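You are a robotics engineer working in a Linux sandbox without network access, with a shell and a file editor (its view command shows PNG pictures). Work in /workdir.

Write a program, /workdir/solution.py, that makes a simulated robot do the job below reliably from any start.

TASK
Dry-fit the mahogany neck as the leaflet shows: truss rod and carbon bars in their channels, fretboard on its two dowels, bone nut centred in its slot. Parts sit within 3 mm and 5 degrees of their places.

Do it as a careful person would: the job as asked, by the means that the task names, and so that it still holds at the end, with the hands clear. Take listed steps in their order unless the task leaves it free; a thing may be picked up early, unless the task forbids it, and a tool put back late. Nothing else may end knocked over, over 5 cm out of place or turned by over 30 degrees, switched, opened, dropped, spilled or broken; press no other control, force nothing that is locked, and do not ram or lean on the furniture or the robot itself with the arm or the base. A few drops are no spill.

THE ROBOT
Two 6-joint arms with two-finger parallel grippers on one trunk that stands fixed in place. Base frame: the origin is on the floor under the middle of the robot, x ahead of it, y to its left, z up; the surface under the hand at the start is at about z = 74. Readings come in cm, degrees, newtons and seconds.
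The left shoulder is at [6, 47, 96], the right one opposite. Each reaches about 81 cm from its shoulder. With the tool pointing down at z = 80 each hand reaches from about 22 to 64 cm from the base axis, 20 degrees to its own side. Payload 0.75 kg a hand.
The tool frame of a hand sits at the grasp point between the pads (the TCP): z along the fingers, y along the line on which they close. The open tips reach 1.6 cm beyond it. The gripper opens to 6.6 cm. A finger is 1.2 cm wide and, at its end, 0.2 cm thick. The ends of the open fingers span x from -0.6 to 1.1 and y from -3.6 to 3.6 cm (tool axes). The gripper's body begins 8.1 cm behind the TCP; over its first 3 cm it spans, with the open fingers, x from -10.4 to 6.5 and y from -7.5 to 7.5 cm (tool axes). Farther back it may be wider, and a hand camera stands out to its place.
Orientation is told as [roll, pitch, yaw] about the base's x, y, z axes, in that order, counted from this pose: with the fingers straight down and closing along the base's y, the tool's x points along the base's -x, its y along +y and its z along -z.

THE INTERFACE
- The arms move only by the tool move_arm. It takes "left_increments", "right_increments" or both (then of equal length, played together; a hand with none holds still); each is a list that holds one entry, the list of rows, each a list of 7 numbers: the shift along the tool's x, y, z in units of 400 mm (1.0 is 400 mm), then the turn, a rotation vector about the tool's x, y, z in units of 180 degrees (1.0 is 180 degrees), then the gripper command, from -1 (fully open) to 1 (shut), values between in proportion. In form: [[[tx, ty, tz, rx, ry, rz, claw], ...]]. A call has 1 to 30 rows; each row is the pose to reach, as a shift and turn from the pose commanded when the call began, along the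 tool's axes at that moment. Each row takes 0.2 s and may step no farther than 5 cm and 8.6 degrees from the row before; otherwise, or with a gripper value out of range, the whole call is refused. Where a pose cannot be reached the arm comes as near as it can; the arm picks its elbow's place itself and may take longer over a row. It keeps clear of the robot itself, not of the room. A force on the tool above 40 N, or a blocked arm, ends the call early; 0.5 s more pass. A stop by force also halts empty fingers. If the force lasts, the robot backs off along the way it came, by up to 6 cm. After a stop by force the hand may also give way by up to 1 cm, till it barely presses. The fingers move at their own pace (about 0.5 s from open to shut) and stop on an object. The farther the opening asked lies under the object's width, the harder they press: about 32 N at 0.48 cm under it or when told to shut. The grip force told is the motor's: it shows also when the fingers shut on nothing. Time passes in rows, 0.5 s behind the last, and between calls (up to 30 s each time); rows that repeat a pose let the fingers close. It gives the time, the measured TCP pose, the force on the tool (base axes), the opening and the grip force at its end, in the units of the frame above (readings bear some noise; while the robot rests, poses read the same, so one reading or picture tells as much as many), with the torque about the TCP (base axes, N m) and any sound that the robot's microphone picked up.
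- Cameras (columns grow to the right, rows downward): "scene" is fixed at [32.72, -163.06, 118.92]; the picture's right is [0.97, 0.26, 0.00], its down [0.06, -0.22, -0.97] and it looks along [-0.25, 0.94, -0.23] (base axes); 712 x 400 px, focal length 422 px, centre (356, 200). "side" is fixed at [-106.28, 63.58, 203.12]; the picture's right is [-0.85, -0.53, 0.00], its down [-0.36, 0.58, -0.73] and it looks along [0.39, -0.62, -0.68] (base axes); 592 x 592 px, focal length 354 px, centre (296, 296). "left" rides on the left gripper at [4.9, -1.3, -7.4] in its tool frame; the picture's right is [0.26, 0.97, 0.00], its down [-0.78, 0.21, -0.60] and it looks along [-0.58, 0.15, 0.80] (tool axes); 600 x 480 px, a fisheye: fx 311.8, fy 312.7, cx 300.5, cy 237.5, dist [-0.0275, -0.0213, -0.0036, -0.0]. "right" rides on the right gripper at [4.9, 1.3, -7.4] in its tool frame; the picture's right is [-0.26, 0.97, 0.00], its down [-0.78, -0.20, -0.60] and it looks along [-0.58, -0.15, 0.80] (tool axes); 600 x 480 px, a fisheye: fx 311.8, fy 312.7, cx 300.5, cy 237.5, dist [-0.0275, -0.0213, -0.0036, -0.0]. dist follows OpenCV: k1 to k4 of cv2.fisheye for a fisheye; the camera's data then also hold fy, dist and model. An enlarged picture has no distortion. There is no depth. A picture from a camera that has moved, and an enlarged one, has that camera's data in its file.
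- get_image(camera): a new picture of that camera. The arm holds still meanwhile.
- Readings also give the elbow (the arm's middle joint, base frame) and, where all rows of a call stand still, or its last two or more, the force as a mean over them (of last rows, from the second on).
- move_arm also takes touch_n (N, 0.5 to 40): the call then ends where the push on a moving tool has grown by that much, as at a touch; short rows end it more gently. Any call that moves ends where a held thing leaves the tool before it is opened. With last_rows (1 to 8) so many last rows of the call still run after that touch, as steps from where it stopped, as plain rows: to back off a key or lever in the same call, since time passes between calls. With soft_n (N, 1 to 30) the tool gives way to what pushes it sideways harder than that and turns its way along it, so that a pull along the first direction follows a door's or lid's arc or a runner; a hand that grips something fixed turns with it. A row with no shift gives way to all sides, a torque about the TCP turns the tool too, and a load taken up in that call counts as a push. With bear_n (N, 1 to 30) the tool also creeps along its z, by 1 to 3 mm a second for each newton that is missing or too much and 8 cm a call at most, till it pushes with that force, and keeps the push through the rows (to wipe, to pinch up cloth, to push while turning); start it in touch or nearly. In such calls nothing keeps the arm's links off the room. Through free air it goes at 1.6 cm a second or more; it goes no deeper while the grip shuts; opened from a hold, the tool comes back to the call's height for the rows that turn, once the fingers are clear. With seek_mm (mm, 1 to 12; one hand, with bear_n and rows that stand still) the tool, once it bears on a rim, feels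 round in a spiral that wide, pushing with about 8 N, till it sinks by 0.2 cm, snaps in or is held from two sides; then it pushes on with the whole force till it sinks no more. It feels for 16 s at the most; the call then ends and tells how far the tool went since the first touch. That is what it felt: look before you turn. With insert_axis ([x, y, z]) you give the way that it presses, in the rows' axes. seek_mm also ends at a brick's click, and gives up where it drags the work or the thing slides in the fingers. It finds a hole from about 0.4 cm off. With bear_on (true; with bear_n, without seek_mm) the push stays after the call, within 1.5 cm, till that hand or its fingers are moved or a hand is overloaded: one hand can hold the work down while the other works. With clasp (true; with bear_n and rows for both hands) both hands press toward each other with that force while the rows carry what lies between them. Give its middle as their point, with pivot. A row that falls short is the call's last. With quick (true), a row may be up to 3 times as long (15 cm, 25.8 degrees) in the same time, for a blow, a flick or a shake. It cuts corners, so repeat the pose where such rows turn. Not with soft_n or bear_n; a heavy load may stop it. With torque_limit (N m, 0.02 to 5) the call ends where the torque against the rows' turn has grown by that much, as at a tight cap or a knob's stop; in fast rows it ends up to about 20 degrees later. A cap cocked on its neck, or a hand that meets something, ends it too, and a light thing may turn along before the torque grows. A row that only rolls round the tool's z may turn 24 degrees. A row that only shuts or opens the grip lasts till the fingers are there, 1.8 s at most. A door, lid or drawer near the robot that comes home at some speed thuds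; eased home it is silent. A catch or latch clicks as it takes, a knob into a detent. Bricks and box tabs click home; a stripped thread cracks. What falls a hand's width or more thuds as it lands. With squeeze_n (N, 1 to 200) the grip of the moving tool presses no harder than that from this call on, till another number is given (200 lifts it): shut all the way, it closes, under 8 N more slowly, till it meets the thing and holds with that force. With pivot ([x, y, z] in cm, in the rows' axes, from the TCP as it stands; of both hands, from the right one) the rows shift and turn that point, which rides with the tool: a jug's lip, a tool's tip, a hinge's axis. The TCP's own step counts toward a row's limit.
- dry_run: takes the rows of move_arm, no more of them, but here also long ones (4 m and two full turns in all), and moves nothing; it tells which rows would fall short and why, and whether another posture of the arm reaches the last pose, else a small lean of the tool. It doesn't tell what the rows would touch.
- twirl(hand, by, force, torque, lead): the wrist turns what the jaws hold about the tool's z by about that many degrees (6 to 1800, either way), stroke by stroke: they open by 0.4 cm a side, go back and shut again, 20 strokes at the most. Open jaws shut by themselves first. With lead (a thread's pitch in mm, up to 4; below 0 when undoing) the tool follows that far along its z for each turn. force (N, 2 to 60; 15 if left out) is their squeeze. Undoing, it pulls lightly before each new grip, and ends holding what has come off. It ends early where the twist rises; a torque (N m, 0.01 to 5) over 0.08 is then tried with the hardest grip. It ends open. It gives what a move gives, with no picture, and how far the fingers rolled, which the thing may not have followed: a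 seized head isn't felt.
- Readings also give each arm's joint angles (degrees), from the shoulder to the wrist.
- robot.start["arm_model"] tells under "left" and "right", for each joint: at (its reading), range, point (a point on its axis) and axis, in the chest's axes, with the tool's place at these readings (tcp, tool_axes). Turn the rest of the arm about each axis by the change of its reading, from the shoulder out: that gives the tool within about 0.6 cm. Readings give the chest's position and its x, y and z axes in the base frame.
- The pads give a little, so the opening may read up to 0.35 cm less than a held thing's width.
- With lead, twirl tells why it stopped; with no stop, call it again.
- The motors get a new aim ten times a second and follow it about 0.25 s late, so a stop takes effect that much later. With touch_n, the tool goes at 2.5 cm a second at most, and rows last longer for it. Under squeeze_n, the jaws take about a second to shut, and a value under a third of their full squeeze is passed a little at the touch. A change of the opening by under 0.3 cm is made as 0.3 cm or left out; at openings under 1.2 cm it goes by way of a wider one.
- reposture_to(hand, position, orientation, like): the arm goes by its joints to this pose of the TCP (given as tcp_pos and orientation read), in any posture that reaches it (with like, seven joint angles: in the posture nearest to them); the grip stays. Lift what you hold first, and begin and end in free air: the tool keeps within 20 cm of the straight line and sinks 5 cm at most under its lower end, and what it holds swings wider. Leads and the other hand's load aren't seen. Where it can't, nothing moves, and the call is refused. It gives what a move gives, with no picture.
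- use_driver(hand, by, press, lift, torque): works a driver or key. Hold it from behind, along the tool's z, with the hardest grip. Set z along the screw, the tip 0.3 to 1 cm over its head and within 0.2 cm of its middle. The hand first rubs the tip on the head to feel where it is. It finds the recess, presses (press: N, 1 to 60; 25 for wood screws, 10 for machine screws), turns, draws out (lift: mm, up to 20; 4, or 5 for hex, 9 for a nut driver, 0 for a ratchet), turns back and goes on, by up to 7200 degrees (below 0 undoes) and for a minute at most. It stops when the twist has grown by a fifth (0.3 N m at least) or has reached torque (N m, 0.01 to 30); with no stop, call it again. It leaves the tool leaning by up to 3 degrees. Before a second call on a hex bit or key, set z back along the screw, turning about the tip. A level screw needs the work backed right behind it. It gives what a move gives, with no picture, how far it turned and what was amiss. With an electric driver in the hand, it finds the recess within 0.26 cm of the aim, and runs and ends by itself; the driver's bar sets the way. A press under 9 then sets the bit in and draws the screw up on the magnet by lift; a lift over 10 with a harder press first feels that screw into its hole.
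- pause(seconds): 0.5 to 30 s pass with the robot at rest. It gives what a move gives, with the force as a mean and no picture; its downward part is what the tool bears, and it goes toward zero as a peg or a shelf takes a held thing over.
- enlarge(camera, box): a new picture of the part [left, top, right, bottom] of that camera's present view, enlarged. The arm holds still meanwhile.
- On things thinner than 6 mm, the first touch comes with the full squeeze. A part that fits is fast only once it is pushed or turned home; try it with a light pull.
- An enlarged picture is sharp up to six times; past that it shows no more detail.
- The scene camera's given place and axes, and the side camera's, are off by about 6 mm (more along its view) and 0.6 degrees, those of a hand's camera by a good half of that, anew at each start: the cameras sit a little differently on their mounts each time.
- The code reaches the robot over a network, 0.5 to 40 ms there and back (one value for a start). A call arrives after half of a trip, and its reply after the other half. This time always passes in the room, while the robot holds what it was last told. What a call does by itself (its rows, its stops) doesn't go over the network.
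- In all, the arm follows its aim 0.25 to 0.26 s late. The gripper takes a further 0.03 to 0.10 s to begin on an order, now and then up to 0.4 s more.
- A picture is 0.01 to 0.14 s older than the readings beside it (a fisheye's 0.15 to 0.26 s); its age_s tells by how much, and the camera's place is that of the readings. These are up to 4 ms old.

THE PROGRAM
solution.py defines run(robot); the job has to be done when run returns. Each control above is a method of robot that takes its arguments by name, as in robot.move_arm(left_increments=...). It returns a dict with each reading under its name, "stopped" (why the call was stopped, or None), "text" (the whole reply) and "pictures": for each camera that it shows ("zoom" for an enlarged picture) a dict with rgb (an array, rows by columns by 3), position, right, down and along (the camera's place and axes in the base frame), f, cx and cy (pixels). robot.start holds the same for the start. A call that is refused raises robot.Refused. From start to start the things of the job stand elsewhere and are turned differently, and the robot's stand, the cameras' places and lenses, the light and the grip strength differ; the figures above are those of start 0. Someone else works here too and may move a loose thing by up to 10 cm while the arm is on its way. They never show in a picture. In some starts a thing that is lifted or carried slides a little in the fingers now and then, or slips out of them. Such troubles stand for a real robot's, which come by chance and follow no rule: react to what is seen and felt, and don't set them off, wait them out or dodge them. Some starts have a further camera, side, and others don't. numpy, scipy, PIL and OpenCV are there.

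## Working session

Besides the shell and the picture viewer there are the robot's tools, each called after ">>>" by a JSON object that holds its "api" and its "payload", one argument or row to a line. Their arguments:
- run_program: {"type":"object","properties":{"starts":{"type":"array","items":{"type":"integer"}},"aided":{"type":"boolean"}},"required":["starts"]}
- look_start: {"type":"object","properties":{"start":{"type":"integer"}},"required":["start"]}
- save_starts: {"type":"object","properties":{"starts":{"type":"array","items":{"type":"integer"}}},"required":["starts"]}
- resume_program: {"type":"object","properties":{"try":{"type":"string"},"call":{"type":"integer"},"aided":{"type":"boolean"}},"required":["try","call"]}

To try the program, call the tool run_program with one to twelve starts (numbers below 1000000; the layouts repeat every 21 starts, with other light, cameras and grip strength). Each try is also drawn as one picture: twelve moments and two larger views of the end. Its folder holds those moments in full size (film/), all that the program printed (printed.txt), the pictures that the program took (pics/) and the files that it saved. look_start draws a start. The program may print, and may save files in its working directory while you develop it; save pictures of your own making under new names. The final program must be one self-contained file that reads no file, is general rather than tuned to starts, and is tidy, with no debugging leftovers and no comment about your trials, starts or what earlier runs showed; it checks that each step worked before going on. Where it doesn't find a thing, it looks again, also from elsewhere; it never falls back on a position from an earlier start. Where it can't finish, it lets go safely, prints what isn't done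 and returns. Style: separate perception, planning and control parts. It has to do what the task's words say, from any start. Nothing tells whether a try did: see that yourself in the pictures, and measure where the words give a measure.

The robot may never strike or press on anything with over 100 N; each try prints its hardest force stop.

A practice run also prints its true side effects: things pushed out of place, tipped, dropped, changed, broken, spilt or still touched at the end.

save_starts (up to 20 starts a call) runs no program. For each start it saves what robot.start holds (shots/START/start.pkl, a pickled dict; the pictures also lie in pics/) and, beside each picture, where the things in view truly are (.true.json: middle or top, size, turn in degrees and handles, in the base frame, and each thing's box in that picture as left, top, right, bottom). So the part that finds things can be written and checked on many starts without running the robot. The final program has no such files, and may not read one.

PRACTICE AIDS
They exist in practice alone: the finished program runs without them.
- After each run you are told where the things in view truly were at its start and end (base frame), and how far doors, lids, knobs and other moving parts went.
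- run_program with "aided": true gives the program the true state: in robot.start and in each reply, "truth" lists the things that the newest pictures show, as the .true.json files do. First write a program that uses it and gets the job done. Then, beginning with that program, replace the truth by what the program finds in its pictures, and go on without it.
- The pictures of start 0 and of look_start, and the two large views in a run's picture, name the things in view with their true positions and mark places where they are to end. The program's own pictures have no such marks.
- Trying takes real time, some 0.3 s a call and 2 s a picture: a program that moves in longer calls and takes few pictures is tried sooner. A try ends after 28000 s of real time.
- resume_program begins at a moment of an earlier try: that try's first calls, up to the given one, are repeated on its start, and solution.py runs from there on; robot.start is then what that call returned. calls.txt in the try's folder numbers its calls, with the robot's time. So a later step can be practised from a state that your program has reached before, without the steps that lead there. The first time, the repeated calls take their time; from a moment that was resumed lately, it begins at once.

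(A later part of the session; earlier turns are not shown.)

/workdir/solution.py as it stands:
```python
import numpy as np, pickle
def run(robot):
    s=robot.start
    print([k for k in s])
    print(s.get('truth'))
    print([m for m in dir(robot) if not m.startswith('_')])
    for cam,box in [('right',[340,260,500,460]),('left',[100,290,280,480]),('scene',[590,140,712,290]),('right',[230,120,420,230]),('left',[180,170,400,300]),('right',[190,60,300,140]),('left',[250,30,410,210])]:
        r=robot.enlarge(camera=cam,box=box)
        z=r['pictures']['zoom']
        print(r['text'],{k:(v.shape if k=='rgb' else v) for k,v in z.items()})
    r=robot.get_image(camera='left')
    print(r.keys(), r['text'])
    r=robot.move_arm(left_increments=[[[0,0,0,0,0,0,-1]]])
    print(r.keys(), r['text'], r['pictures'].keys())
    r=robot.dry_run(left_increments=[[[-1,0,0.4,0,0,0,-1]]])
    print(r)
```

```bash
cd /workdir; ls -R runs/003_start0; cut -c1-900 runs/003_start0/printed.txt | head -90; cat runs/003_start0/calls.txt
```

```text
runs/003_start0:
calls.txt
film
film.png
pics
printed.txt
solution.py

runs/003_start0/film:
00_0s.png
01_0s.png
02_0s.png
03_0s.png
04_0s.png
05_0s.png
06_1s.png
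07_1s.png
08_1s.png
09_1s.png
10_1s.png
11_1s.png

runs/003_start0/pics:
000_left.json
000_left.png
000_right.json
000_right.png
000_scene.json
000_scene.png
000_side.json
000_side.png
001_zoom.json
001_zoom.png
002_zoom.json
002_zoom.png
003_zoom.json
003_zoom.png
004_zoom.json
004_zoom.png
005_zoom.json
005_zoom.png
006_zoom.json
006_zoom.png
007_zoom.json
007_zoom.png
008_left.json
008_left.png
['stopped', 'text', 't', 'left_tcp_pos', 'left_orientation', 'left_ft_force', 'left_torque', 'left_grip_width', 'left_grasp_force', 'left_joint angles', 'left_elbow', 'right_tcp_pos', 'right_orientation', 'right_ft_force', 'right_torque', 'right_grip_width', 'right_grasp_force', 'right_joint angles', 'right_elbow', 'chest position', 'chest axes', 'truth', 'pictures', 'arm_model']
[{'name': 'blue truss rod', 'centre': [42.0, -28.9, 75.8], 'size': [42.8, 0.9, 0.9], 'yaw': -89.0, 'tilt': 0, 'foot_top_z': [75.4, 76.3]}, {'name': 'carbon bar', 'centre': [33.6, -29.0, 75.7], 'size': [36.0, 0.5, 0.6], 'yaw': -89.0, 'tilt': 0, 'foot_top_z': [75.4, 76.0]}, {'name': 'carbon bar', 'centre': [37.8, -28.9, 75.7], 'size': [36.0, 0.5, 0.6], 'yaw': -89.0, 'tilt': 0, 'foot_top_z': [75.4, 76.0]}, {'name': 'dotted fretboard', 'centre': [63.4, -23.4, 75.7], 'size': [47.0, 5.8, 0.6], 'yaw': -89.0, 'tilt': 0, 'foot_top_z': [75.4, 76.0]}, {'name': 'black dowel', 'centre': [33.5, -0.2, 74.9], 'size': [0.6, 0.6, 1.8], 'yaw': -146.0, 'tilt': 0, 'foot_top_z': [74.0, 75.8]}, {'name': 'black dowel', 'centre': [32.4, 2.4, 74.9], 'size': [0.6, 0.6, 1.8], 'yaw': 121.0, 'tilt': 0, 'foot_top_z': [74.0, 75.8]}, {'name': 'bone top nut', 'centre': [46.0, 16.7, 74.6], 'size': [4.3, 0.5, 1.2], 'yaw': 
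['Refused', 'start']
1.72 times; it has an f, cx and cy of its own {'position': array([ 35.81, -34.11, 112.99]), 'right': array([ 0.2535,  0.9673, -0.0107]), 'down': array([ 0.7877, -0.2   ,  0.5827]), 'along': array([ 0.5615, -0.1562, -0.8126]), 'f': 537.4, 'cx': -21.8, 'cy': -39.1, 'age_s': 0.217, 'rgb': (600, 600, 3)}
1.52 times; it has an f, cx and cy of its own {'position': array([ 30.26,   2.22, 106.67]), 'right': array([-0.2496,  0.9681,  0.0231]), 'down': array([0.786 , 0.1885, 0.5888]), 'along': array([ 0.5658,  0.1652, -0.8079]), 'f': 473.1, 'cx': 597.6, 'cy': -80.5, 'age_s': 0.228, 'rgb': (600, 600, 3)}
2.67 times; it has an f, cx and cy of its own {'position': array([  32.72, -163.06,  118.92]), 'right': array([0.9658, 0.2594, 0.    ]), 'down': array([ 0.0596, -0.2218, -0.9733]), 'along': array([-0.2524,  0.94  , -0.2297]), 'f': 1125.9, 'cx': -237.3, 'cy': 160.0, 'age_s': 0.022, 'rgb': (400, 712, 3)}
2.86 times; it has an f, cx and cy of its own {'position': array([ 35.81, -34.11, 113.  ]), 'right': array([ 0.2535,  0.9673, -0.0108]), 'down': array([ 0.7878, -0.2   ,  0.5825]), 'along': array([ 0.5614, -0.1563, -0.8127]), 'f': 890.6, 'cx': 216.6, 'cy': 498.4, 'age_s': 0.213, 'rgb': (600, 600, 3)}
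2.55 times; it has an f, cx and cy of its own {'position': array([ 30.26,   2.22, 106.67]), 'right': array([-0.2496,  0.9681,  0.023 ]), 'down': array([0.7859, 0.1886, 0.5889]), 'along': array([ 0.5658,  0.1651, -0.8079]), 'f': 795.1, 'cx': 331.2, 'cy': 306.9, 'age_s': 0.224, 'rgb': (600, 600, 3)}
4.50 times; it has an f, cx and cy of its own {'position': array([ 35.79, -34.12, 113.  ]), 'right': array([ 0.2535,  0.9673, -0.0116]), 'down': array([ 0.7887, -0.1997,  0.5815]), 'along': array([ 0.5602, -0.1567, -0.8135]), 'f': 1403.3, 'cx': 602.3, 'cy': 1009.2, 'age_s': 0.236, 'rgb': (600, 600, 3)}
2.51 times; it has an f, cx and cy of its own {'position': array([ 30.26,   2.22, 106.67]), 'right': array([-0.2496,  0.9681,  0.0226]), 'down': array([0.7858, 0.1888, 0.589 ]), 'along': array([ 0.566 ,  0.1648, -0.8078]), 'f': 781.2, 'cx': 200.2, 'cy': 668.9, 'age_s': 0.214, 'rgb': (600, 600, 3)}
dict_keys(['stopped', 'text', 'taken', 'truth', 'pictures']) taken
dict_keys(['stopped', 'text', 't', 'left_tcp_pos', 'left_orientation', 'left_ft_force', 'left_mean force', 'left_torque', 'left_grip_width', 'left_grasp_force', 'left_joint angles', 'left_elbow', 'right_tcp_pos', 'right_orientation', 'right_ft_force', 'right_mean force', 'right_torque', 'right_grip_width', 'right_grasp_force', 'right_joint angles', 'right_elbow', "left joints allow a turn about the tool's z of", 'chest position', 'chest axes', 'truth', 'pictures']) t: 1.1
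left_tcp_pos: [35.06, 3.58, 99.27]
left_orientation: [1.1, 0.8, -0.4]
left_ft_force: [2.0, -2.5, 1.5]
left_mean force: [2.08, -2.99, 1.45]
left_torque: [0.04, 0.02, -0.01]
left_grip_width: 6.61
left_grasp_force: 0.1
left_joint angles: [56.2, 37.2, 0.0, 47.3, 0.1, 97.0, 55.8]
left_elbow: [18.72, 28.01, 116.3]
right_tcp_pos: [40.51, -35.38, 105.44]
right_orientation: [-0.4, 1.2, 0.1]
right_ft_force: [-2.7, -0.5, -1.4]
right_mean force: [-2.16, -0.54, -1.26]
right_torque: [0.05, -0.08, 0.01]
right_grip_width: 6.61
right_grasp_force: 0.1
right_joint angles: [18.6, 1.7, 0.0, 89.0, 0.1, 90.6, 18.4]
right_elbow: [12.49, -44.79, 125.8]
left joints allow a turn about the tool's z of: [230.0, -120.0]
chest position: [-0.02, 0.01, 95.98]
chest axes: [[1.0, 0.0, 0.0], [0.0, 1.0, 0.0], [0.0, 0.0, 1.0]] dict_keys([])
{'stopped': None, 'text': 'left hand would fall short: row 1 (row 1: the arm is stretched; short by 35.1 cm and 0.0 degrees; no clear posture reaches the last pose from here)', 'left hand would fall short': 'row 1 (row 1: the arm is stretched; short by 35.1 cm and 0.0 degrees; no clear posture reaches the last pose from here)', 'truth': [{'name': 'blue truss rod', 'centre': [42.0, -28.9, 75.8], 'size': [42.8, 0.9, 0.9], 'yaw': -89.0, 'tilt': 0, 'foot_top_z': [75.4, 76.3]}, {'name': 'carbon bar', 'centre': [33.6, -29.0, 75.7], 'size': [36.0, 0.5, 0.6], 'yaw': -89.0, 'tilt': 0, 'foot_top_z': [75.4, 76.0]}, {'name': 'carbon bar', 'centre': [37.8, -28.9, 75.7], 'size': [36.0, 0.5, 0.6], 'yaw': -89.0, 'tilt': 0, 'foot_top_z': [75.4, 76.0]}, {'name': 'dotted fretboard', 'centre': [63.4, -23.4, 75.7], 'size': [47.0, 5.8, 0.6], 'yaw': -89.0, 'tilt': 0, 'foot_top_z': [75.4, 76.0]}, {'name': 'blac
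1 0.1 s enlarge
2 0.1 s enlarge
3 0.2 s enlarge
4 0.2 s enlarge
5 0.2 s enlarge
6 0.3 s enlarge
7 0.3 s enlarge
8 0.4 s get_image
9 1.1 s move_arm
10 1.1 s dry_run
```

View /workdir/runs/003_start0/film.png

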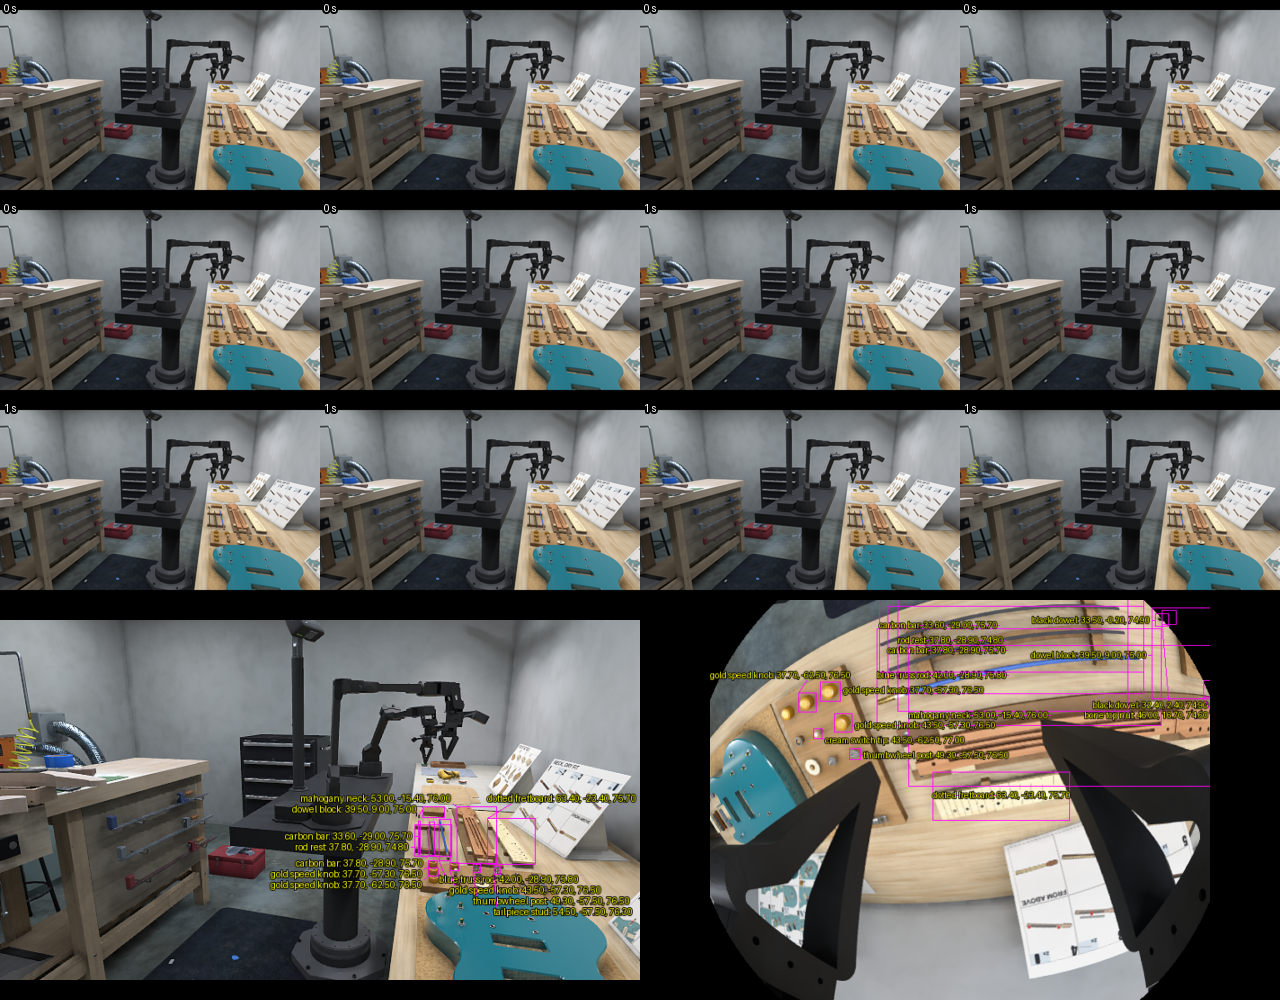

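```bash
cd /workdir; cat > mont.py <<'E'
import sys,cv2,numpy as np
# usage: mont.py out cols height files...
out,cols,h=sys.argv[1],int(sys.argv[2]),int(sys.argv[3])
ims=[]
for f in sys.argv[4:]:
    rot=f.endswith('@'); f=f.rstrip('@')
    im=cv2.imread(f)
    if rot: im=im[::-1,::-1].copy()
    s=h/im.shape[0]; im=cv2.resize(im,None,fx=s,fy=s,interpolation=cv2.INTER_AREA if s<1 else cv2.INTER_CUBIC)
    cv2.putText(im,f.split('/')[-1][:-4],(4,16),0,.55,(0,0,0),3);cv2.putText(im,f.split('/')[-1][:-4],(4,16),0,.55,(0,255,255),1)
    ims.append(im)
w=max(i.shape[1] for i in ims); h=max(i.shape[0] for i in ims)
ims=[cv2.copyMakeBorder(i,0,h-i.shape[0],0,w-i.shape[1],0) for i in ims]
while len(ims)%cols: ims.append(ims[0]*0)
cv2.imwrite(out,np.vstack([np.hstack(ims[k:k+cols]) for k in range(0,len(ims),cols)]))
E
p=runs/003_start0/pics; python3 mont.py v/a.jpg 3 600 $p/001_zoom.png@ $p/002_zoom.png@ $p/004_zoom.png $p/005_zoom.png $p/006_zoom.png $p/007_zoom.png
```

```text
(no output)
```

View /workdir/v/a.jpg

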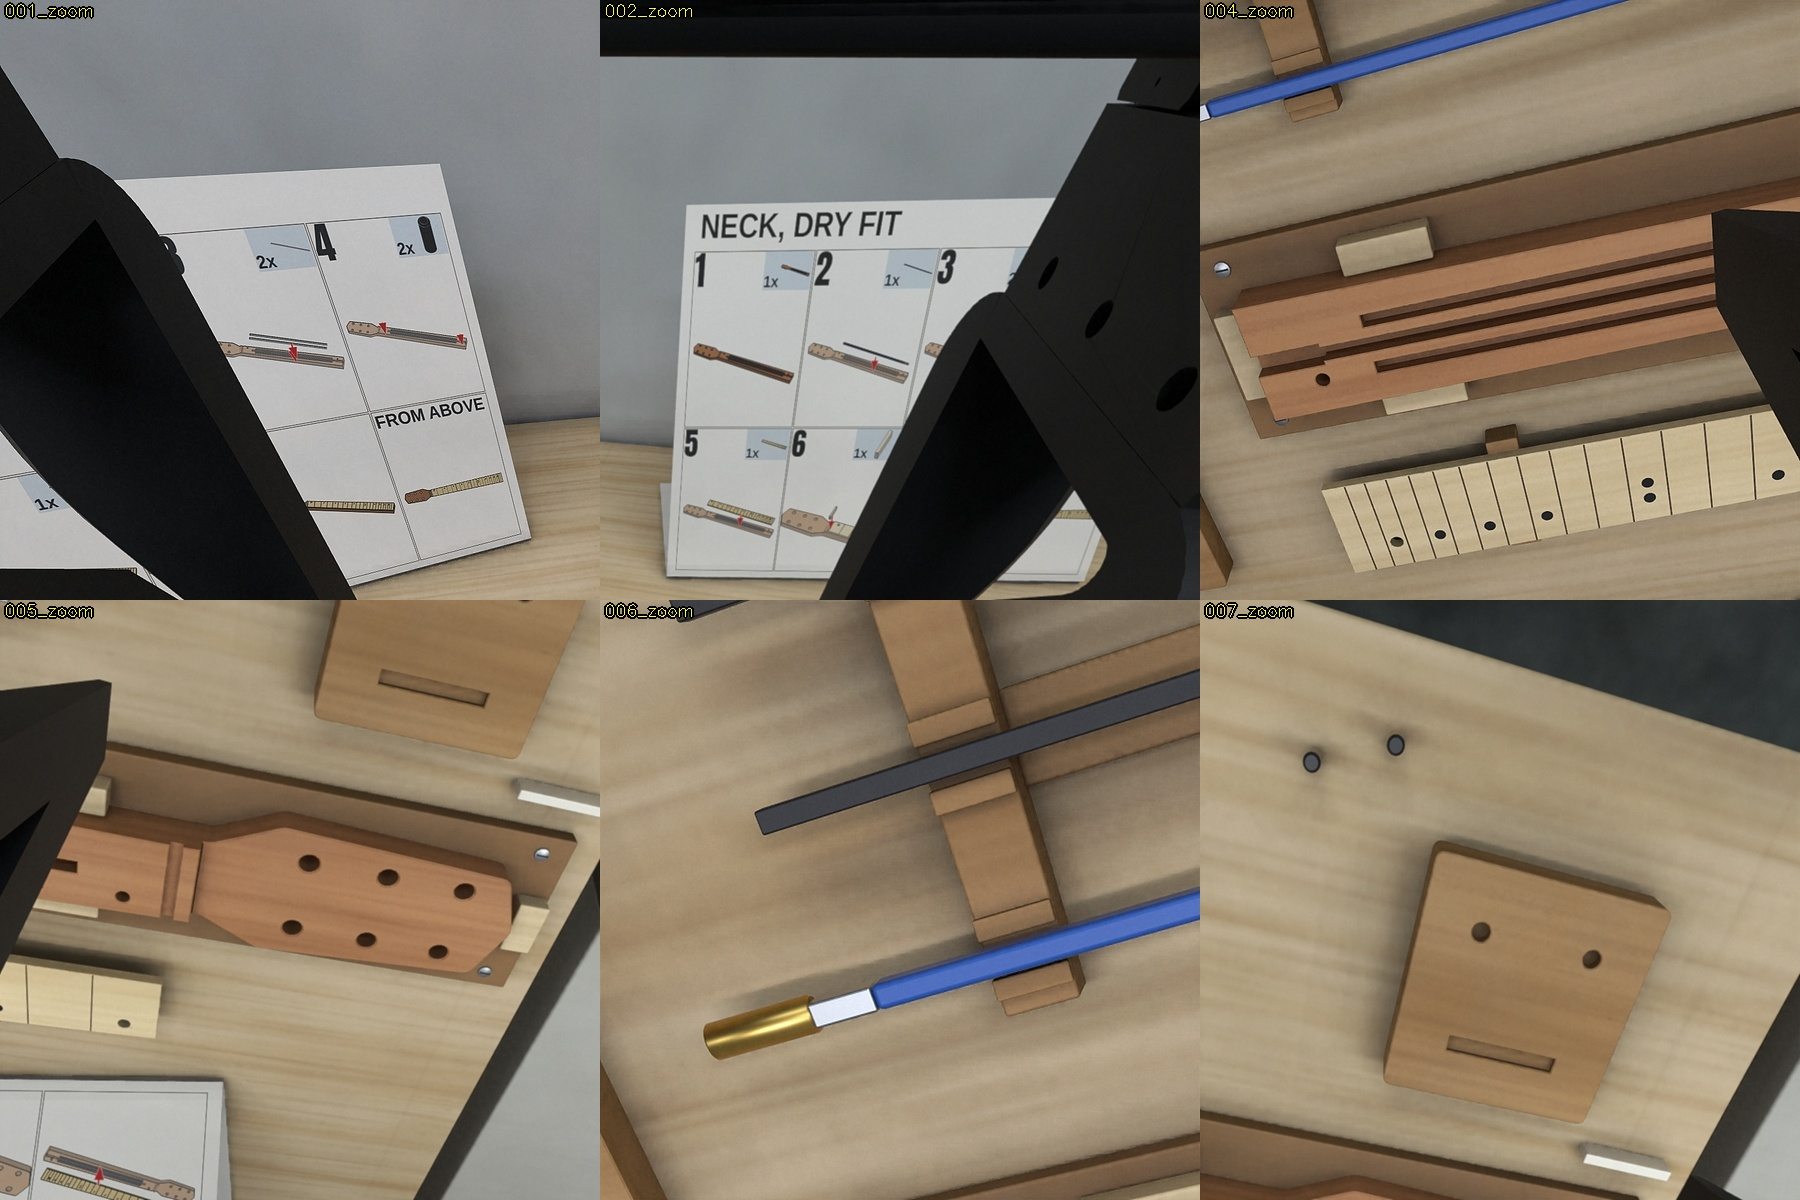

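```bash
mkdir -p /workdir/exp && cd /workdir && cat > exp/base.py <<'E'
import numpy as np, pickle, time, cv2
from scipy.spatial.transform import Rotation as Rot
np.set_printoptions(precision=3,suppress=True,linewidth=170)
R0=np.diag([-1.,1,-1])
def pose(p,R):
    T=np.eye(4);T[:3,:3]=R;T[:3,3]=p;return T
def rpy(r,p,y): return Rot.from_euler('xyz',[r,p,y],degrees=True).as_matrix()@R0
def inv(T): return pose(-T[:3,:3].T@T[:3,3],T[:3,:3].T)
def rv(R): return Rot.from_matrix(R).as_rotvec()
def ex(v): return Rot.from_rotvec(v).as_matrix()
def orth(R):
    u,_,v=np.linalg.svd(R);return u@v
class Kin:
    def __init__(s,m,chest):
        k=[0,1,3,4,5,6]
        s.q0=np.radians(np.array(m['at'])[k]); s.pt=np.array(m['point'])[k]+chest
        a=np.array(m['axis'])[k]; s.ax=a/np.linalg.norm(a,axis=1)[:,None]
        s.T0=pose(np.array(m['tcp'])+chest,orth(np.array(m['tool_axes']).T))
        s.range=np.radians(np.array(m['range'])[k])
    def fk(s,q,jac=False):
        T=np.eye(4);P=[];A=[]
        for i in range(6):
            P.append(T[:3,:3]@s.pt[i]+T[:3,3]);A.append(T[:3,:3]@s.ax[i])
            R=ex(s.ax[i]*(q[i]-s.q0[i]));T=T@pose(s.pt[i]-R@s.pt[i],R)
        T=T@s.T0
        if not jac: return T
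        A=np.array(A);return T,np.vstack([np.cross(A,T[:3,3]-np.array(P)).T,A.T])
    def ik(s,T,q):
        q=np.array(q,float)
        for _ in range(60):
            F,J=s.fk(q,True);e=np.r_[T[:3,3]-F[:3,3],rv(T[:3,:3]@F[:3,:3].T)]
            W=np.array([1,1,1,20,20,20.]);J=J*W[:,None];e=e*W
            d=np.linalg.solve(J.T@J+1e-3*np.eye(6),J.T@e);d*=min(1,.3/max(abs(d).max(),1e-9));q+=d
            if abs(d).max()<1e-7:break
        return q
LOG=[]
class Arm:
    def __init__(s,robot,h):
        s.r=robot;s.h=h;st=robot.start
        s.kin=Kin(st['arm_model'][h],np.array(st['chest position']))
        s.cmd=s.kin.T0.copy();s.g=-1.;s.read(st);s.qc=s.kin.q0.copy()
    def read(s,r):
        h=s.h;s.last=r
        s.T=pose(r[h+'_tcp_pos'],rpy(*r[h+'_orientation']));s.q=np.radians(np.array(r[h+'_joint angles'])[[0,1,3,4,5,6]])
        s.F=np.array(r.get(h+'_mean force',r[h+'_ft_force']));s.w=r[h+'_grip_width']
    def send(s,Ts,g=None,**kw):
        if g is not None:s.g=g
        rows=[]
        for T in Ts:
            D=inv(s.cmd)@T;rows.append([float(v) for v in np.r_[D[:3,3]/40,rv(D[:3,:3])/np.pi,s.g]])
        r=s.r.move_arm(**{s.h+'_increments':[rows]},**kw);s.cmd=Ts[-1].copy();s.read(r);s.qc=s.kin.ik(s.cmd,s.q)
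        LOG.append(dict(k='move',h=s.h,cmd=s.cmd.copy(),qc=s.qc.copy(),g=s.g,r={k:v for k,v in r.items() if k!='pictures'}))
        if r['stopped']:print('STOP',s.h,r['stopped'])
        return r
    def go(s,T,g=None,step=3,ang=7,hold=0,**kw):
        A=s.cmd;d=T[:3,3]-A[:3,3];w=rv(T[:3,:3]@A[:3,:3].T)
        n=int(max(1,np.ceil(np.linalg.norm(d)/step),np.ceil(np.degrees(np.linalg.norm(w))/ang)))
        Ts=[pose(A[:3,3]+d*k/n,ex(w*k/n)@A[:3,:3]) for k in range(1,n+1)]+[T]*hold
        for i in range(0,len(Ts),30): r=s.send(Ts[i:i+30],g,**kw)
        return r
    def to(s,p,o,g=None,**kw): return s.go(pose(p,rpy(*o)),g,**kw)
def pic(robot,cam,box=None,tag=''):
    r=robot.get_image(camera=cam) if box is None else robot.enlarge(camera=cam,box=[float(b) for b in box])
    p=list(r['pictures'].values())[0]
    LOG.append(dict(k='pic',cam=cam,box=box,tag=tag,p=p));return p
def save(): pickle.dump(LOG,open('log.pkl','wb'))
E
cat > exp/e1.py <<'E'
def run(robot):
    import os,sys
    print(os.getcwd(),os.path.exists('/workdir/exp'),sys.version,os.cpu_count())
    R=Arm(robot,'right');L=Arm(robot,'left')
    LOG.append(dict(k='start',s={k:v for k,v in robot.start.items() if k!='pictures'}))
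    t=time.time()
    R.to([50,-25,88],[0,0,90],hold=2);print(R.last['text'])
    q0=R.qc.copy()
    for j in range(6):
        seq=list(np.arange(1,9)*.25)+list(2-np.arange(1,17)*.25)+list(-2+np.arange(1,9)*.25)
        if j>=3: seq=[2*v for v in seq]
        for v in seq:
            q=q0.copy();q[j]+=np.radians(v);R.send([R.kin.fk(q)]);LOG[-1]['j']=j;LOG[-1]['v']=v
    print(time.time()-t)
    for g in (-1,0,.6,.82,1):
        R.go(R.cmd,g,hold=3);print(g,R.w,R.last['right_grasp_force']);pic(robot,'right')
    print(time.time()-t)
    pic(robot,'right',[200,100,400,300]);pic(robot,'right',[250,140,350,240])
    L.to([50,0,92],[0,0,-90],hold=2);pic(robot,'left');pic(robot,'left',[200,280,400,480])
    L.to([30,-5,92],[0,0,-45],hold=2);pic(robot,'left');pic(robot,'left',[200,280,400,480])
    print(time.time()-t)
    save()
E
cat exp/base.py exp/e1.py > solution.py
```

```text
(no output)
```

>>> {"api": "run_program", "payload": {
  "starts": [0]
}}

```text
start 0: the program ran to its end; ended at 156 s after 211 calls; force stops 0; side effects: none; picture: runs/004_start0/film.png
truly, at the start (base frame, cm): blue truss rod middle [42.0, -28.9, 75.8], turned -89.0 degrees; carbon bar middle [33.6, -29.0, 75.7], turned -89.0 degrees; carbon bar middle [37.8, -28.9, 75.7], turned -89.0 degrees; dotted fretboard middle [63.4, -23.4, 75.7], turned -89.0 degrees; black dowel middle [33.5, -0.2, 74.9], turned -146.0 degrees; black dowel middle [32.4, 2.4, 74.9], turned 121.0 degrees; bone top nut middle [46.0, 16.7, 74.6], turned 89.0 degrees; dowel block middle [39.5, 9.0, 75.0], turned -90.0 degrees; rod rest middle [37.8, -28.9, 74.8], turned -89.0 degrees; mahogany neck middle [53.0, -15.4, 76.0], turned -90.0 degrees; gold speed knob middle [43.5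, -57.3, 76.5], turned 90.0 degrees; gold speed knob middle [37.7, -57.3, 76.5], turned 90.0 degrees; thumbwheel post middle [49.3, -57.5, 76.5], turned 90.0 degrees; tailpiece stud middle [54.5, -57.5, 76.3], turned 90.0 degrees; cream switch tip middle [43.5, -62.5, 77.0], turned 90.0 degrees; gold speed knob middle [37.7, -62.5, 76.5], turned 90.0 degrees
truly, at the end (base frame, cm): blue truss rod middle [42.0, -28.9, 75.8], turned -89.0 degrees; carbon bar middle [33.6, -29.0, 75.7], turned -89.0 degrees; carbon bar middle [37.8, -28.9, 75.7], turned -89.0 degrees; dotted fretboard middle [63.4, -23.4, 75.7], turned -89.0 degrees; black dowel middle [33.5, -0.2, 74.9], turned -146.0 degrees; black dowel middle [32.4, 2.4, 74.9], turned 121.0 degrees; bone top nut middle [46.0, 16.7, 74.6], turned 89.0 degrees; mahogany neck middle [53.0, -15.4, 76.0], turned -90.0 degrees; rod rest middle [37.8, -28.9, 74.8], turned -89.0 degrees; fretboard rest middle [63.4, -23.4, 74.7], turned -89.0 degrees; dowel block middle [39.5, 9.0, 75.0], turned -90.0 degrees; neck leaflet middle [83.2, -14.3, 87.3], turned -79.0 degrees; thumbwheel post middle [49.3, -57.5, 76.5], turned 90.0 degrees; tailpiece stud middle [54.5, -57.5, 76.3], turned 90.0 degrees; gold speed knob middle [43.5, -57.3, 76.5], turned 90.0 degrees; gold speed knob middle [37.7, -57.3, 76.5], turned 90.0 degrees
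/workdir/runs/004_start0 True 3.13.15 (main, Aug  5 2026, 12:25:43) [GCC 15.3.0] 2
t: 3.6
left_tcp_pos: [35.05, 3.58, 99.25]
left_orientation: [1.2, 0.8, -0.4]
left_ft_force: [1.7, -2.2, 1.4]
left_mean force: [1.84, -2.64, 1.26]
left_torque: [0.04, 0.02, -0.01]
left_grip_width: 6.61
left_grasp_force: 0.1
left_joint angles: [56.2, 37.1, 0.0, 47.3, 0.1, 97.0, 55.8]
left_elbow: [18.72, 28.01, 116.3]
right_tcp_pos: [50.03, -25.28, 88.04]
right_orientation: [0.4, 0.5, 89.4]
right_ft_force: [-6.7, -2.8, -0.3]
right_mean force: [-5.38, -3.13, 0.24]
right_torque: [0.0, 0.06, -0.09]
right_grip_width: 6.61
right_grasp_force: 0.1
right_joint angles: [26.4, 32.3, 0.0, 77.5, -0.3, 70.8, -62.9]
right_elbow: [24.89, -37.59, 118.22]
right joints allow a turn about the tool's z of: [230.0, -110.0]
chest position: [-0.02, 0.01, 95.98]
chest axes: [[1.0, 0.0, 0.0], [0.0, 1.0, 0.0], [0.0, 0.0, 1.0]]
63.4671368598938
-1 6.61 0.0
0 3.29 0.0
0.6 1.29 0.1
0.82 0.59 0.0
1 0.0 24.8
69.70750403404236
74.23168730735779
```

```bash
cd /workdir; python3 -c "import matplotlib; print(matplotlib.__version__)"; cat > /tmp/a.py <<'E'
exec(open('exp/base.py').read())
L=pickle.load(open('runs/004_start0/log.pkl','rb'))
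for j in range(6):
    E=[e for e in L if e.get('j')==j]
    print('joint',j)
    print(' cmd',' '.join('%5.2f'%e['v'] for e in E))
    q=np.array([np.array(e['r']['right_joint angles'])[[0,1,3,4,5,6]]-np.degrees(e['qc']) for e in E])
    print(' err',' '.join('%5.2f'%v for v in q[:,j]))
    print(' others first/last',q[0],q[-1])
E
python3 /tmp/a.py; p=runs/004_start0/pics; ls $p | grep png | tr '\n' ' '; python3 mont.py v/a.jpg 3 520 $p/001*.png $p/002*.png $p/004*.png $p/005*.png $p/006*.png $p/007*.png $p/008*.png $p/009*.png $p/010*.png
```

```text
joint 0
 cmd  0.25  0.50  0.75  1.00  1.25  1.50  1.75  2.00  1.75  1.50  1.25  1.00  0.75  0.50  0.25  0.00 -0.25 -0.50 -0.75 -1.00 -1.25 -1.50 -1.75 -2.00 -1.75 -1.50 -1.25 -1.00 -0.75 -0.50 -0.25  0.00
 err -0.31 -0.36 -0.31 -0.36 -0.41 -0.26 -0.31 -0.36 -0.11  0.14  0.29  0.24  0.29  0.24  0.19  0.34  0.29  0.44  0.19  0.24  0.19  0.44  0.29  0.34 -0.11 -0.16 -0.41 -0.26 -0.21 -0.26 -0.31 -0.26
 others first/last [-0.308  0.146 -0.297 -0.157  0.636  0.171] [-0.258  0.246 -0.397 -0.157  0.136  0.171]
joint 1
 cmd  0.25  0.50  0.75  1.00  1.25  1.50  1.75  2.00  1.75  1.50  1.25  1.00  0.75  0.50  0.25  0.00 -0.25 -0.50 -0.75 -1.00 -1.25 -1.50 -1.75 -2.00 -1.75 -1.50 -1.25 -1.00 -0.75 -0.50 -0.25  0.00
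 err -0.00 -0.25 -0.20 -0.25 -0.40 -0.35 -0.30 -0.25  0.10  0.35  0.60  0.85  1.10  1.35  1.50  1.55  1.40  1.55  1.50  1.25  1.40  1.65  1.40  1.65  1.30  1.05  0.80  0.55  0.30  0.05 -0.10 -0.15
 others first/last [-0.158 -0.004 -0.397 -0.257  0.136  0.171] [-0.058 -0.154 -0.397 -0.257  0.336  0.071]
joint 2
 cmd  0.25  0.50  0.75  1.00  1.25  1.50  1.75  2.00  1.75  1.50  1.25  1.00  0.75  0.50  0.25  0.00 -0.25 -0.50 -0.75 -1.00 -1.25 -1.50 -1.75 -2.00 -1.75 -1.50 -1.25 -1.00 -0.75 -0.50 -0.25  0.00
 err -0.45 -0.70 -0.55 -0.60 -0.65 -0.60 -0.55 -0.50 -0.25 -0.30 -0.05  0.10 -0.15  0.00 -0.15 -0.60 -0.35 -0.30 -0.25  0.00 -0.15 -0.50 -0.25 -0.40 -0.65 -0.90 -0.45 -0.60 -0.35 -0.60 -0.45 -0.70
 others first/last [-0.058 -0.154 -0.447 -0.257  0.136  0.071] [-0.058  0.346 -0.697 -0.057  0.136  0.171]
joint 3
 cmd  0.50  1.00  1.50  2.00  2.50  3.00  3.50  4.00  3.50  3.00  2.50  2.00  1.50  1.00  0.50  0.00 -0.50 -1.00 -1.50 -2.00 -2.50 -3.00 -3.50 -4.00 -3.50 -3.00 -2.50 -2.00 -1.50 -1.00 -0.50  0.00
 err -0.36 -0.26 -0.56 -0.26 -0.46 -0.26 -0.66 -0.46 -0.16  0.04 -0.26  0.24  0.04 -0.26  0.04 -0.16  0.34 -0.06  0.04  0.14 -0.06 -0.16  0.24  0.04 -0.26 -0.56 -0.36 -0.16 -0.56 -0.36 -0.16 -0.56
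 others first/last [-0.058  0.346 -0.597 -0.357  0.136  0.171] [-0.058  0.346 -0.297 -0.557  0.336  0.071]
joint 4
 cmd  0.50  1.00  1.50  2.00  2.50  3.00  3.50  4.00  3.50  3.00  2.50  2.00  1.50  1.00  0.50  0.00 -0.50 -1.00 -1.50 -2.00 -2.50 -3.00 -3.50 -4.00 -3.50 -3.00 -2.50 -2.00 -1.50 -1.00 -0.50  0.00
 err  0.24  0.14  0.04 -0.16 -0.16  0.14  0.04  0.04  0.14  0.24  0.34  0.64  0.14  0.04  0.54  0.64  0.64  0.64  0.34  0.24  0.14  0.64  0.34  0.14 -0.06  0.64  0.44  0.24  0.04  0.34  0.04  0.24
 others first/last [-0.058  0.446 -0.297 -0.357  0.236  0.071] [-0.058  0.446 -0.397 -0.057  0.236  0.071]
joint 5
 cmd  0.50  1.00  1.50  2.00  2.50  3.00  3.50  4.00  3.50  3.00  2.50  2.00  1.50  1.00  0.50  0.00 -0.50 -1.00 -1.50 -2.00 -2.50 -3.00 -3.50 -4.00 -3.50 -3.00 -2.50 -2.00 -1.50 -1.00 -0.50  0.00
 err -0.13 -0.53 -0.33 -0.73 -0.23 -0.73 -0.33 -0.23  0.27  0.47  0.47  0.17  0.37  0.77  0.47  0.17  0.57  0.27  0.57  0.57  0.17  0.37  0.37  0.27 -0.23 -0.73 -0.63 -0.33 -0.73 -0.63 -0.23 -0.73
 others first/last [-0.058  0.446 -0.397 -0.257  0.136 -0.129] [-0.058  0.446 -0.397 -0.157  0.536 -0.729]
000_left.png 000_right.png 000_scene.png 000_side.png 221_right.png 223_right.png 225_right.png 228_right.png 230_right.png 231_zoom.png 232_zoom.png 234_left.png 235_zoom.png 237_left.png 238_zoom.png Traceback (most recent call last):
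  File "<string>", line 1, in <module>
    import matplotlib; print(matplotlib.__version__)
    ^^^^^^^^^^^^^^^^^
ModuleNotFoundError: No module named 'matplotlib'
[ WARN:0@0.009] global loadsave.cpp:275 findDecoder imread_('runs/004_start0/pics/001*.png'): can't open/read file: check file path/integrity
Traceback (most recent call last):
  File "/workdir/mont.py", line 9, in <module>
    s=h/im.shape[0]; im=cv2.resize(im,None,fx=s,fy=s,interpolation=cv2.INTER_AREA if s<1 else cv2.INTER_CUBIC)
        ^^^^^^^^
AttributeError: 'NoneType' object has no attribute 'shape'
```

View /workdir/v/a.jpg

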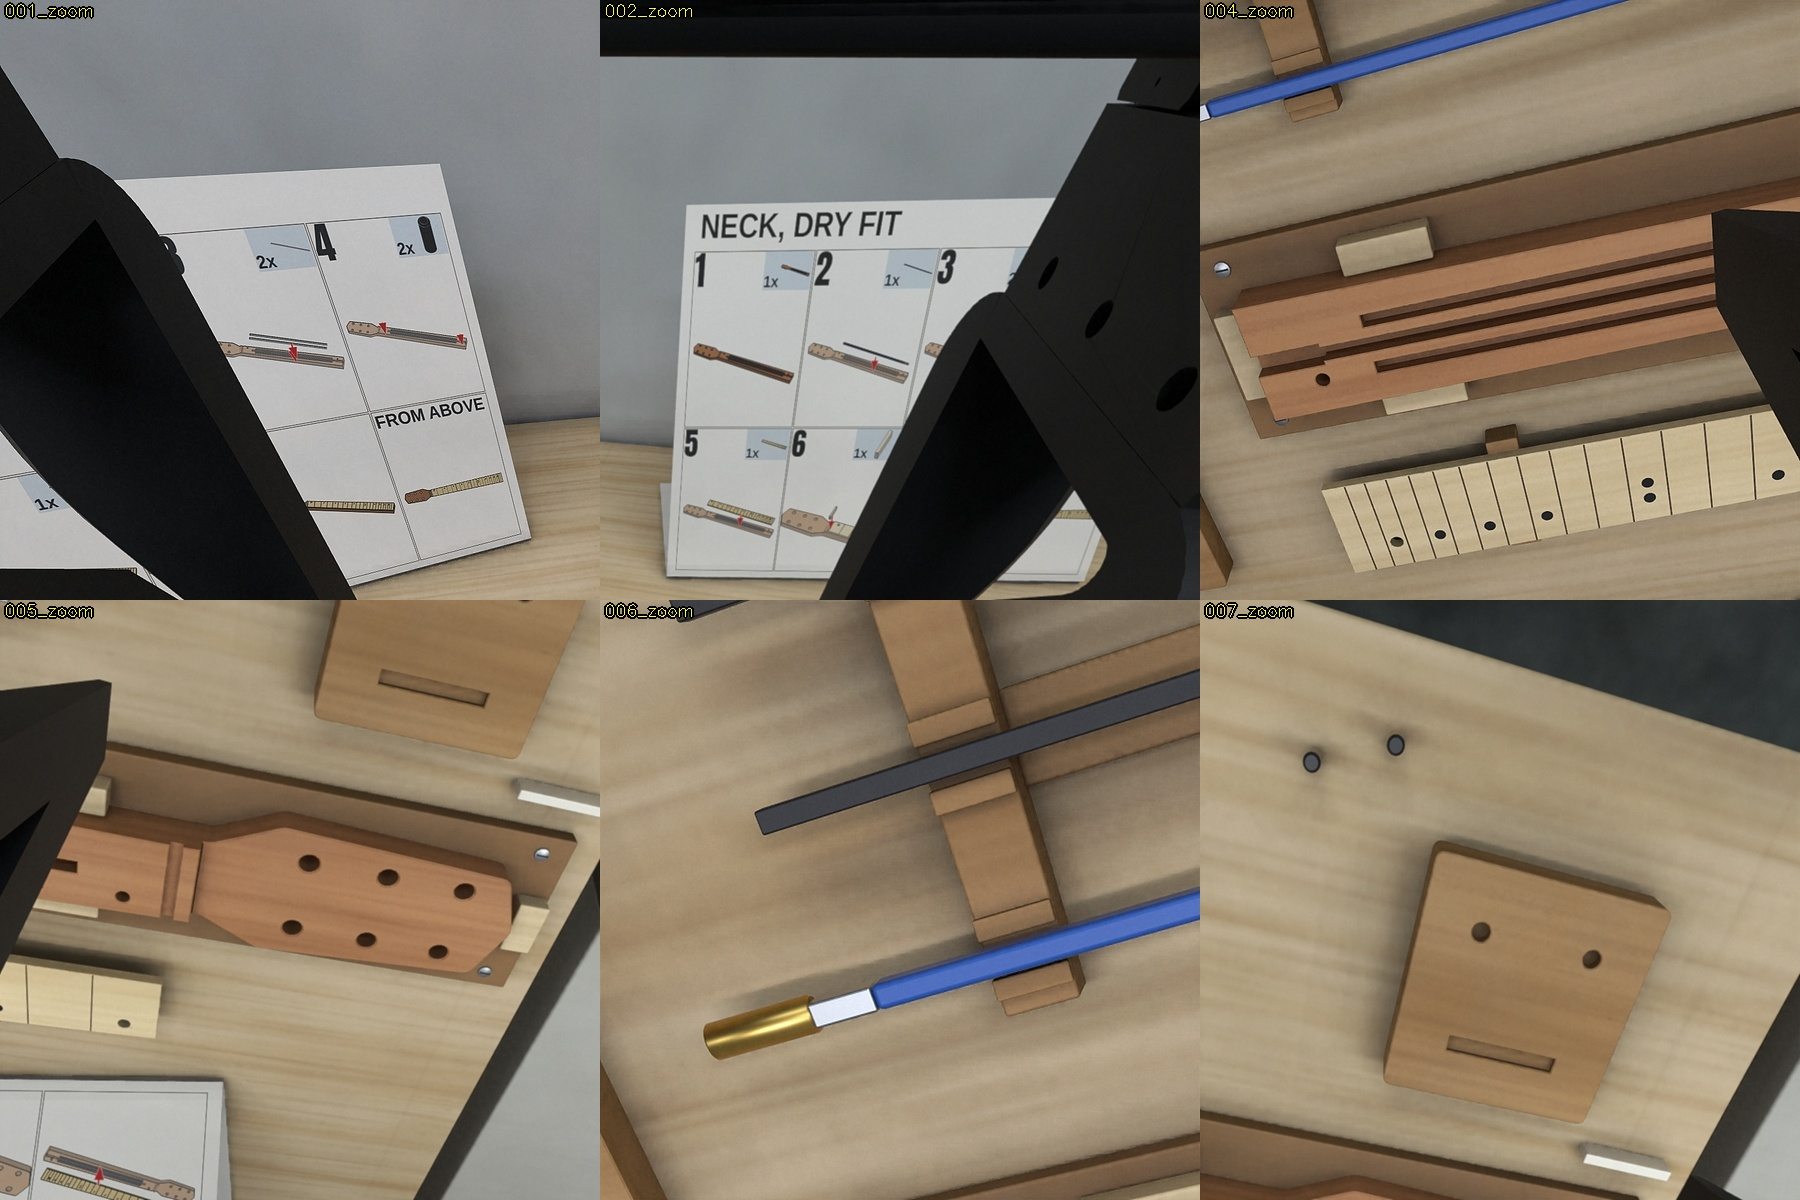

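```bash
cd /workdir; p=runs/004_start0/pics; python3 mont.py v/a.jpg 3 480 $p/221*.png $p/225*.png $p/228*.png $p/230*.png $p/231*.png $p/232*.png $p/234*.png $p/235*.png $p/238*.png
```

```text
(no output)
```

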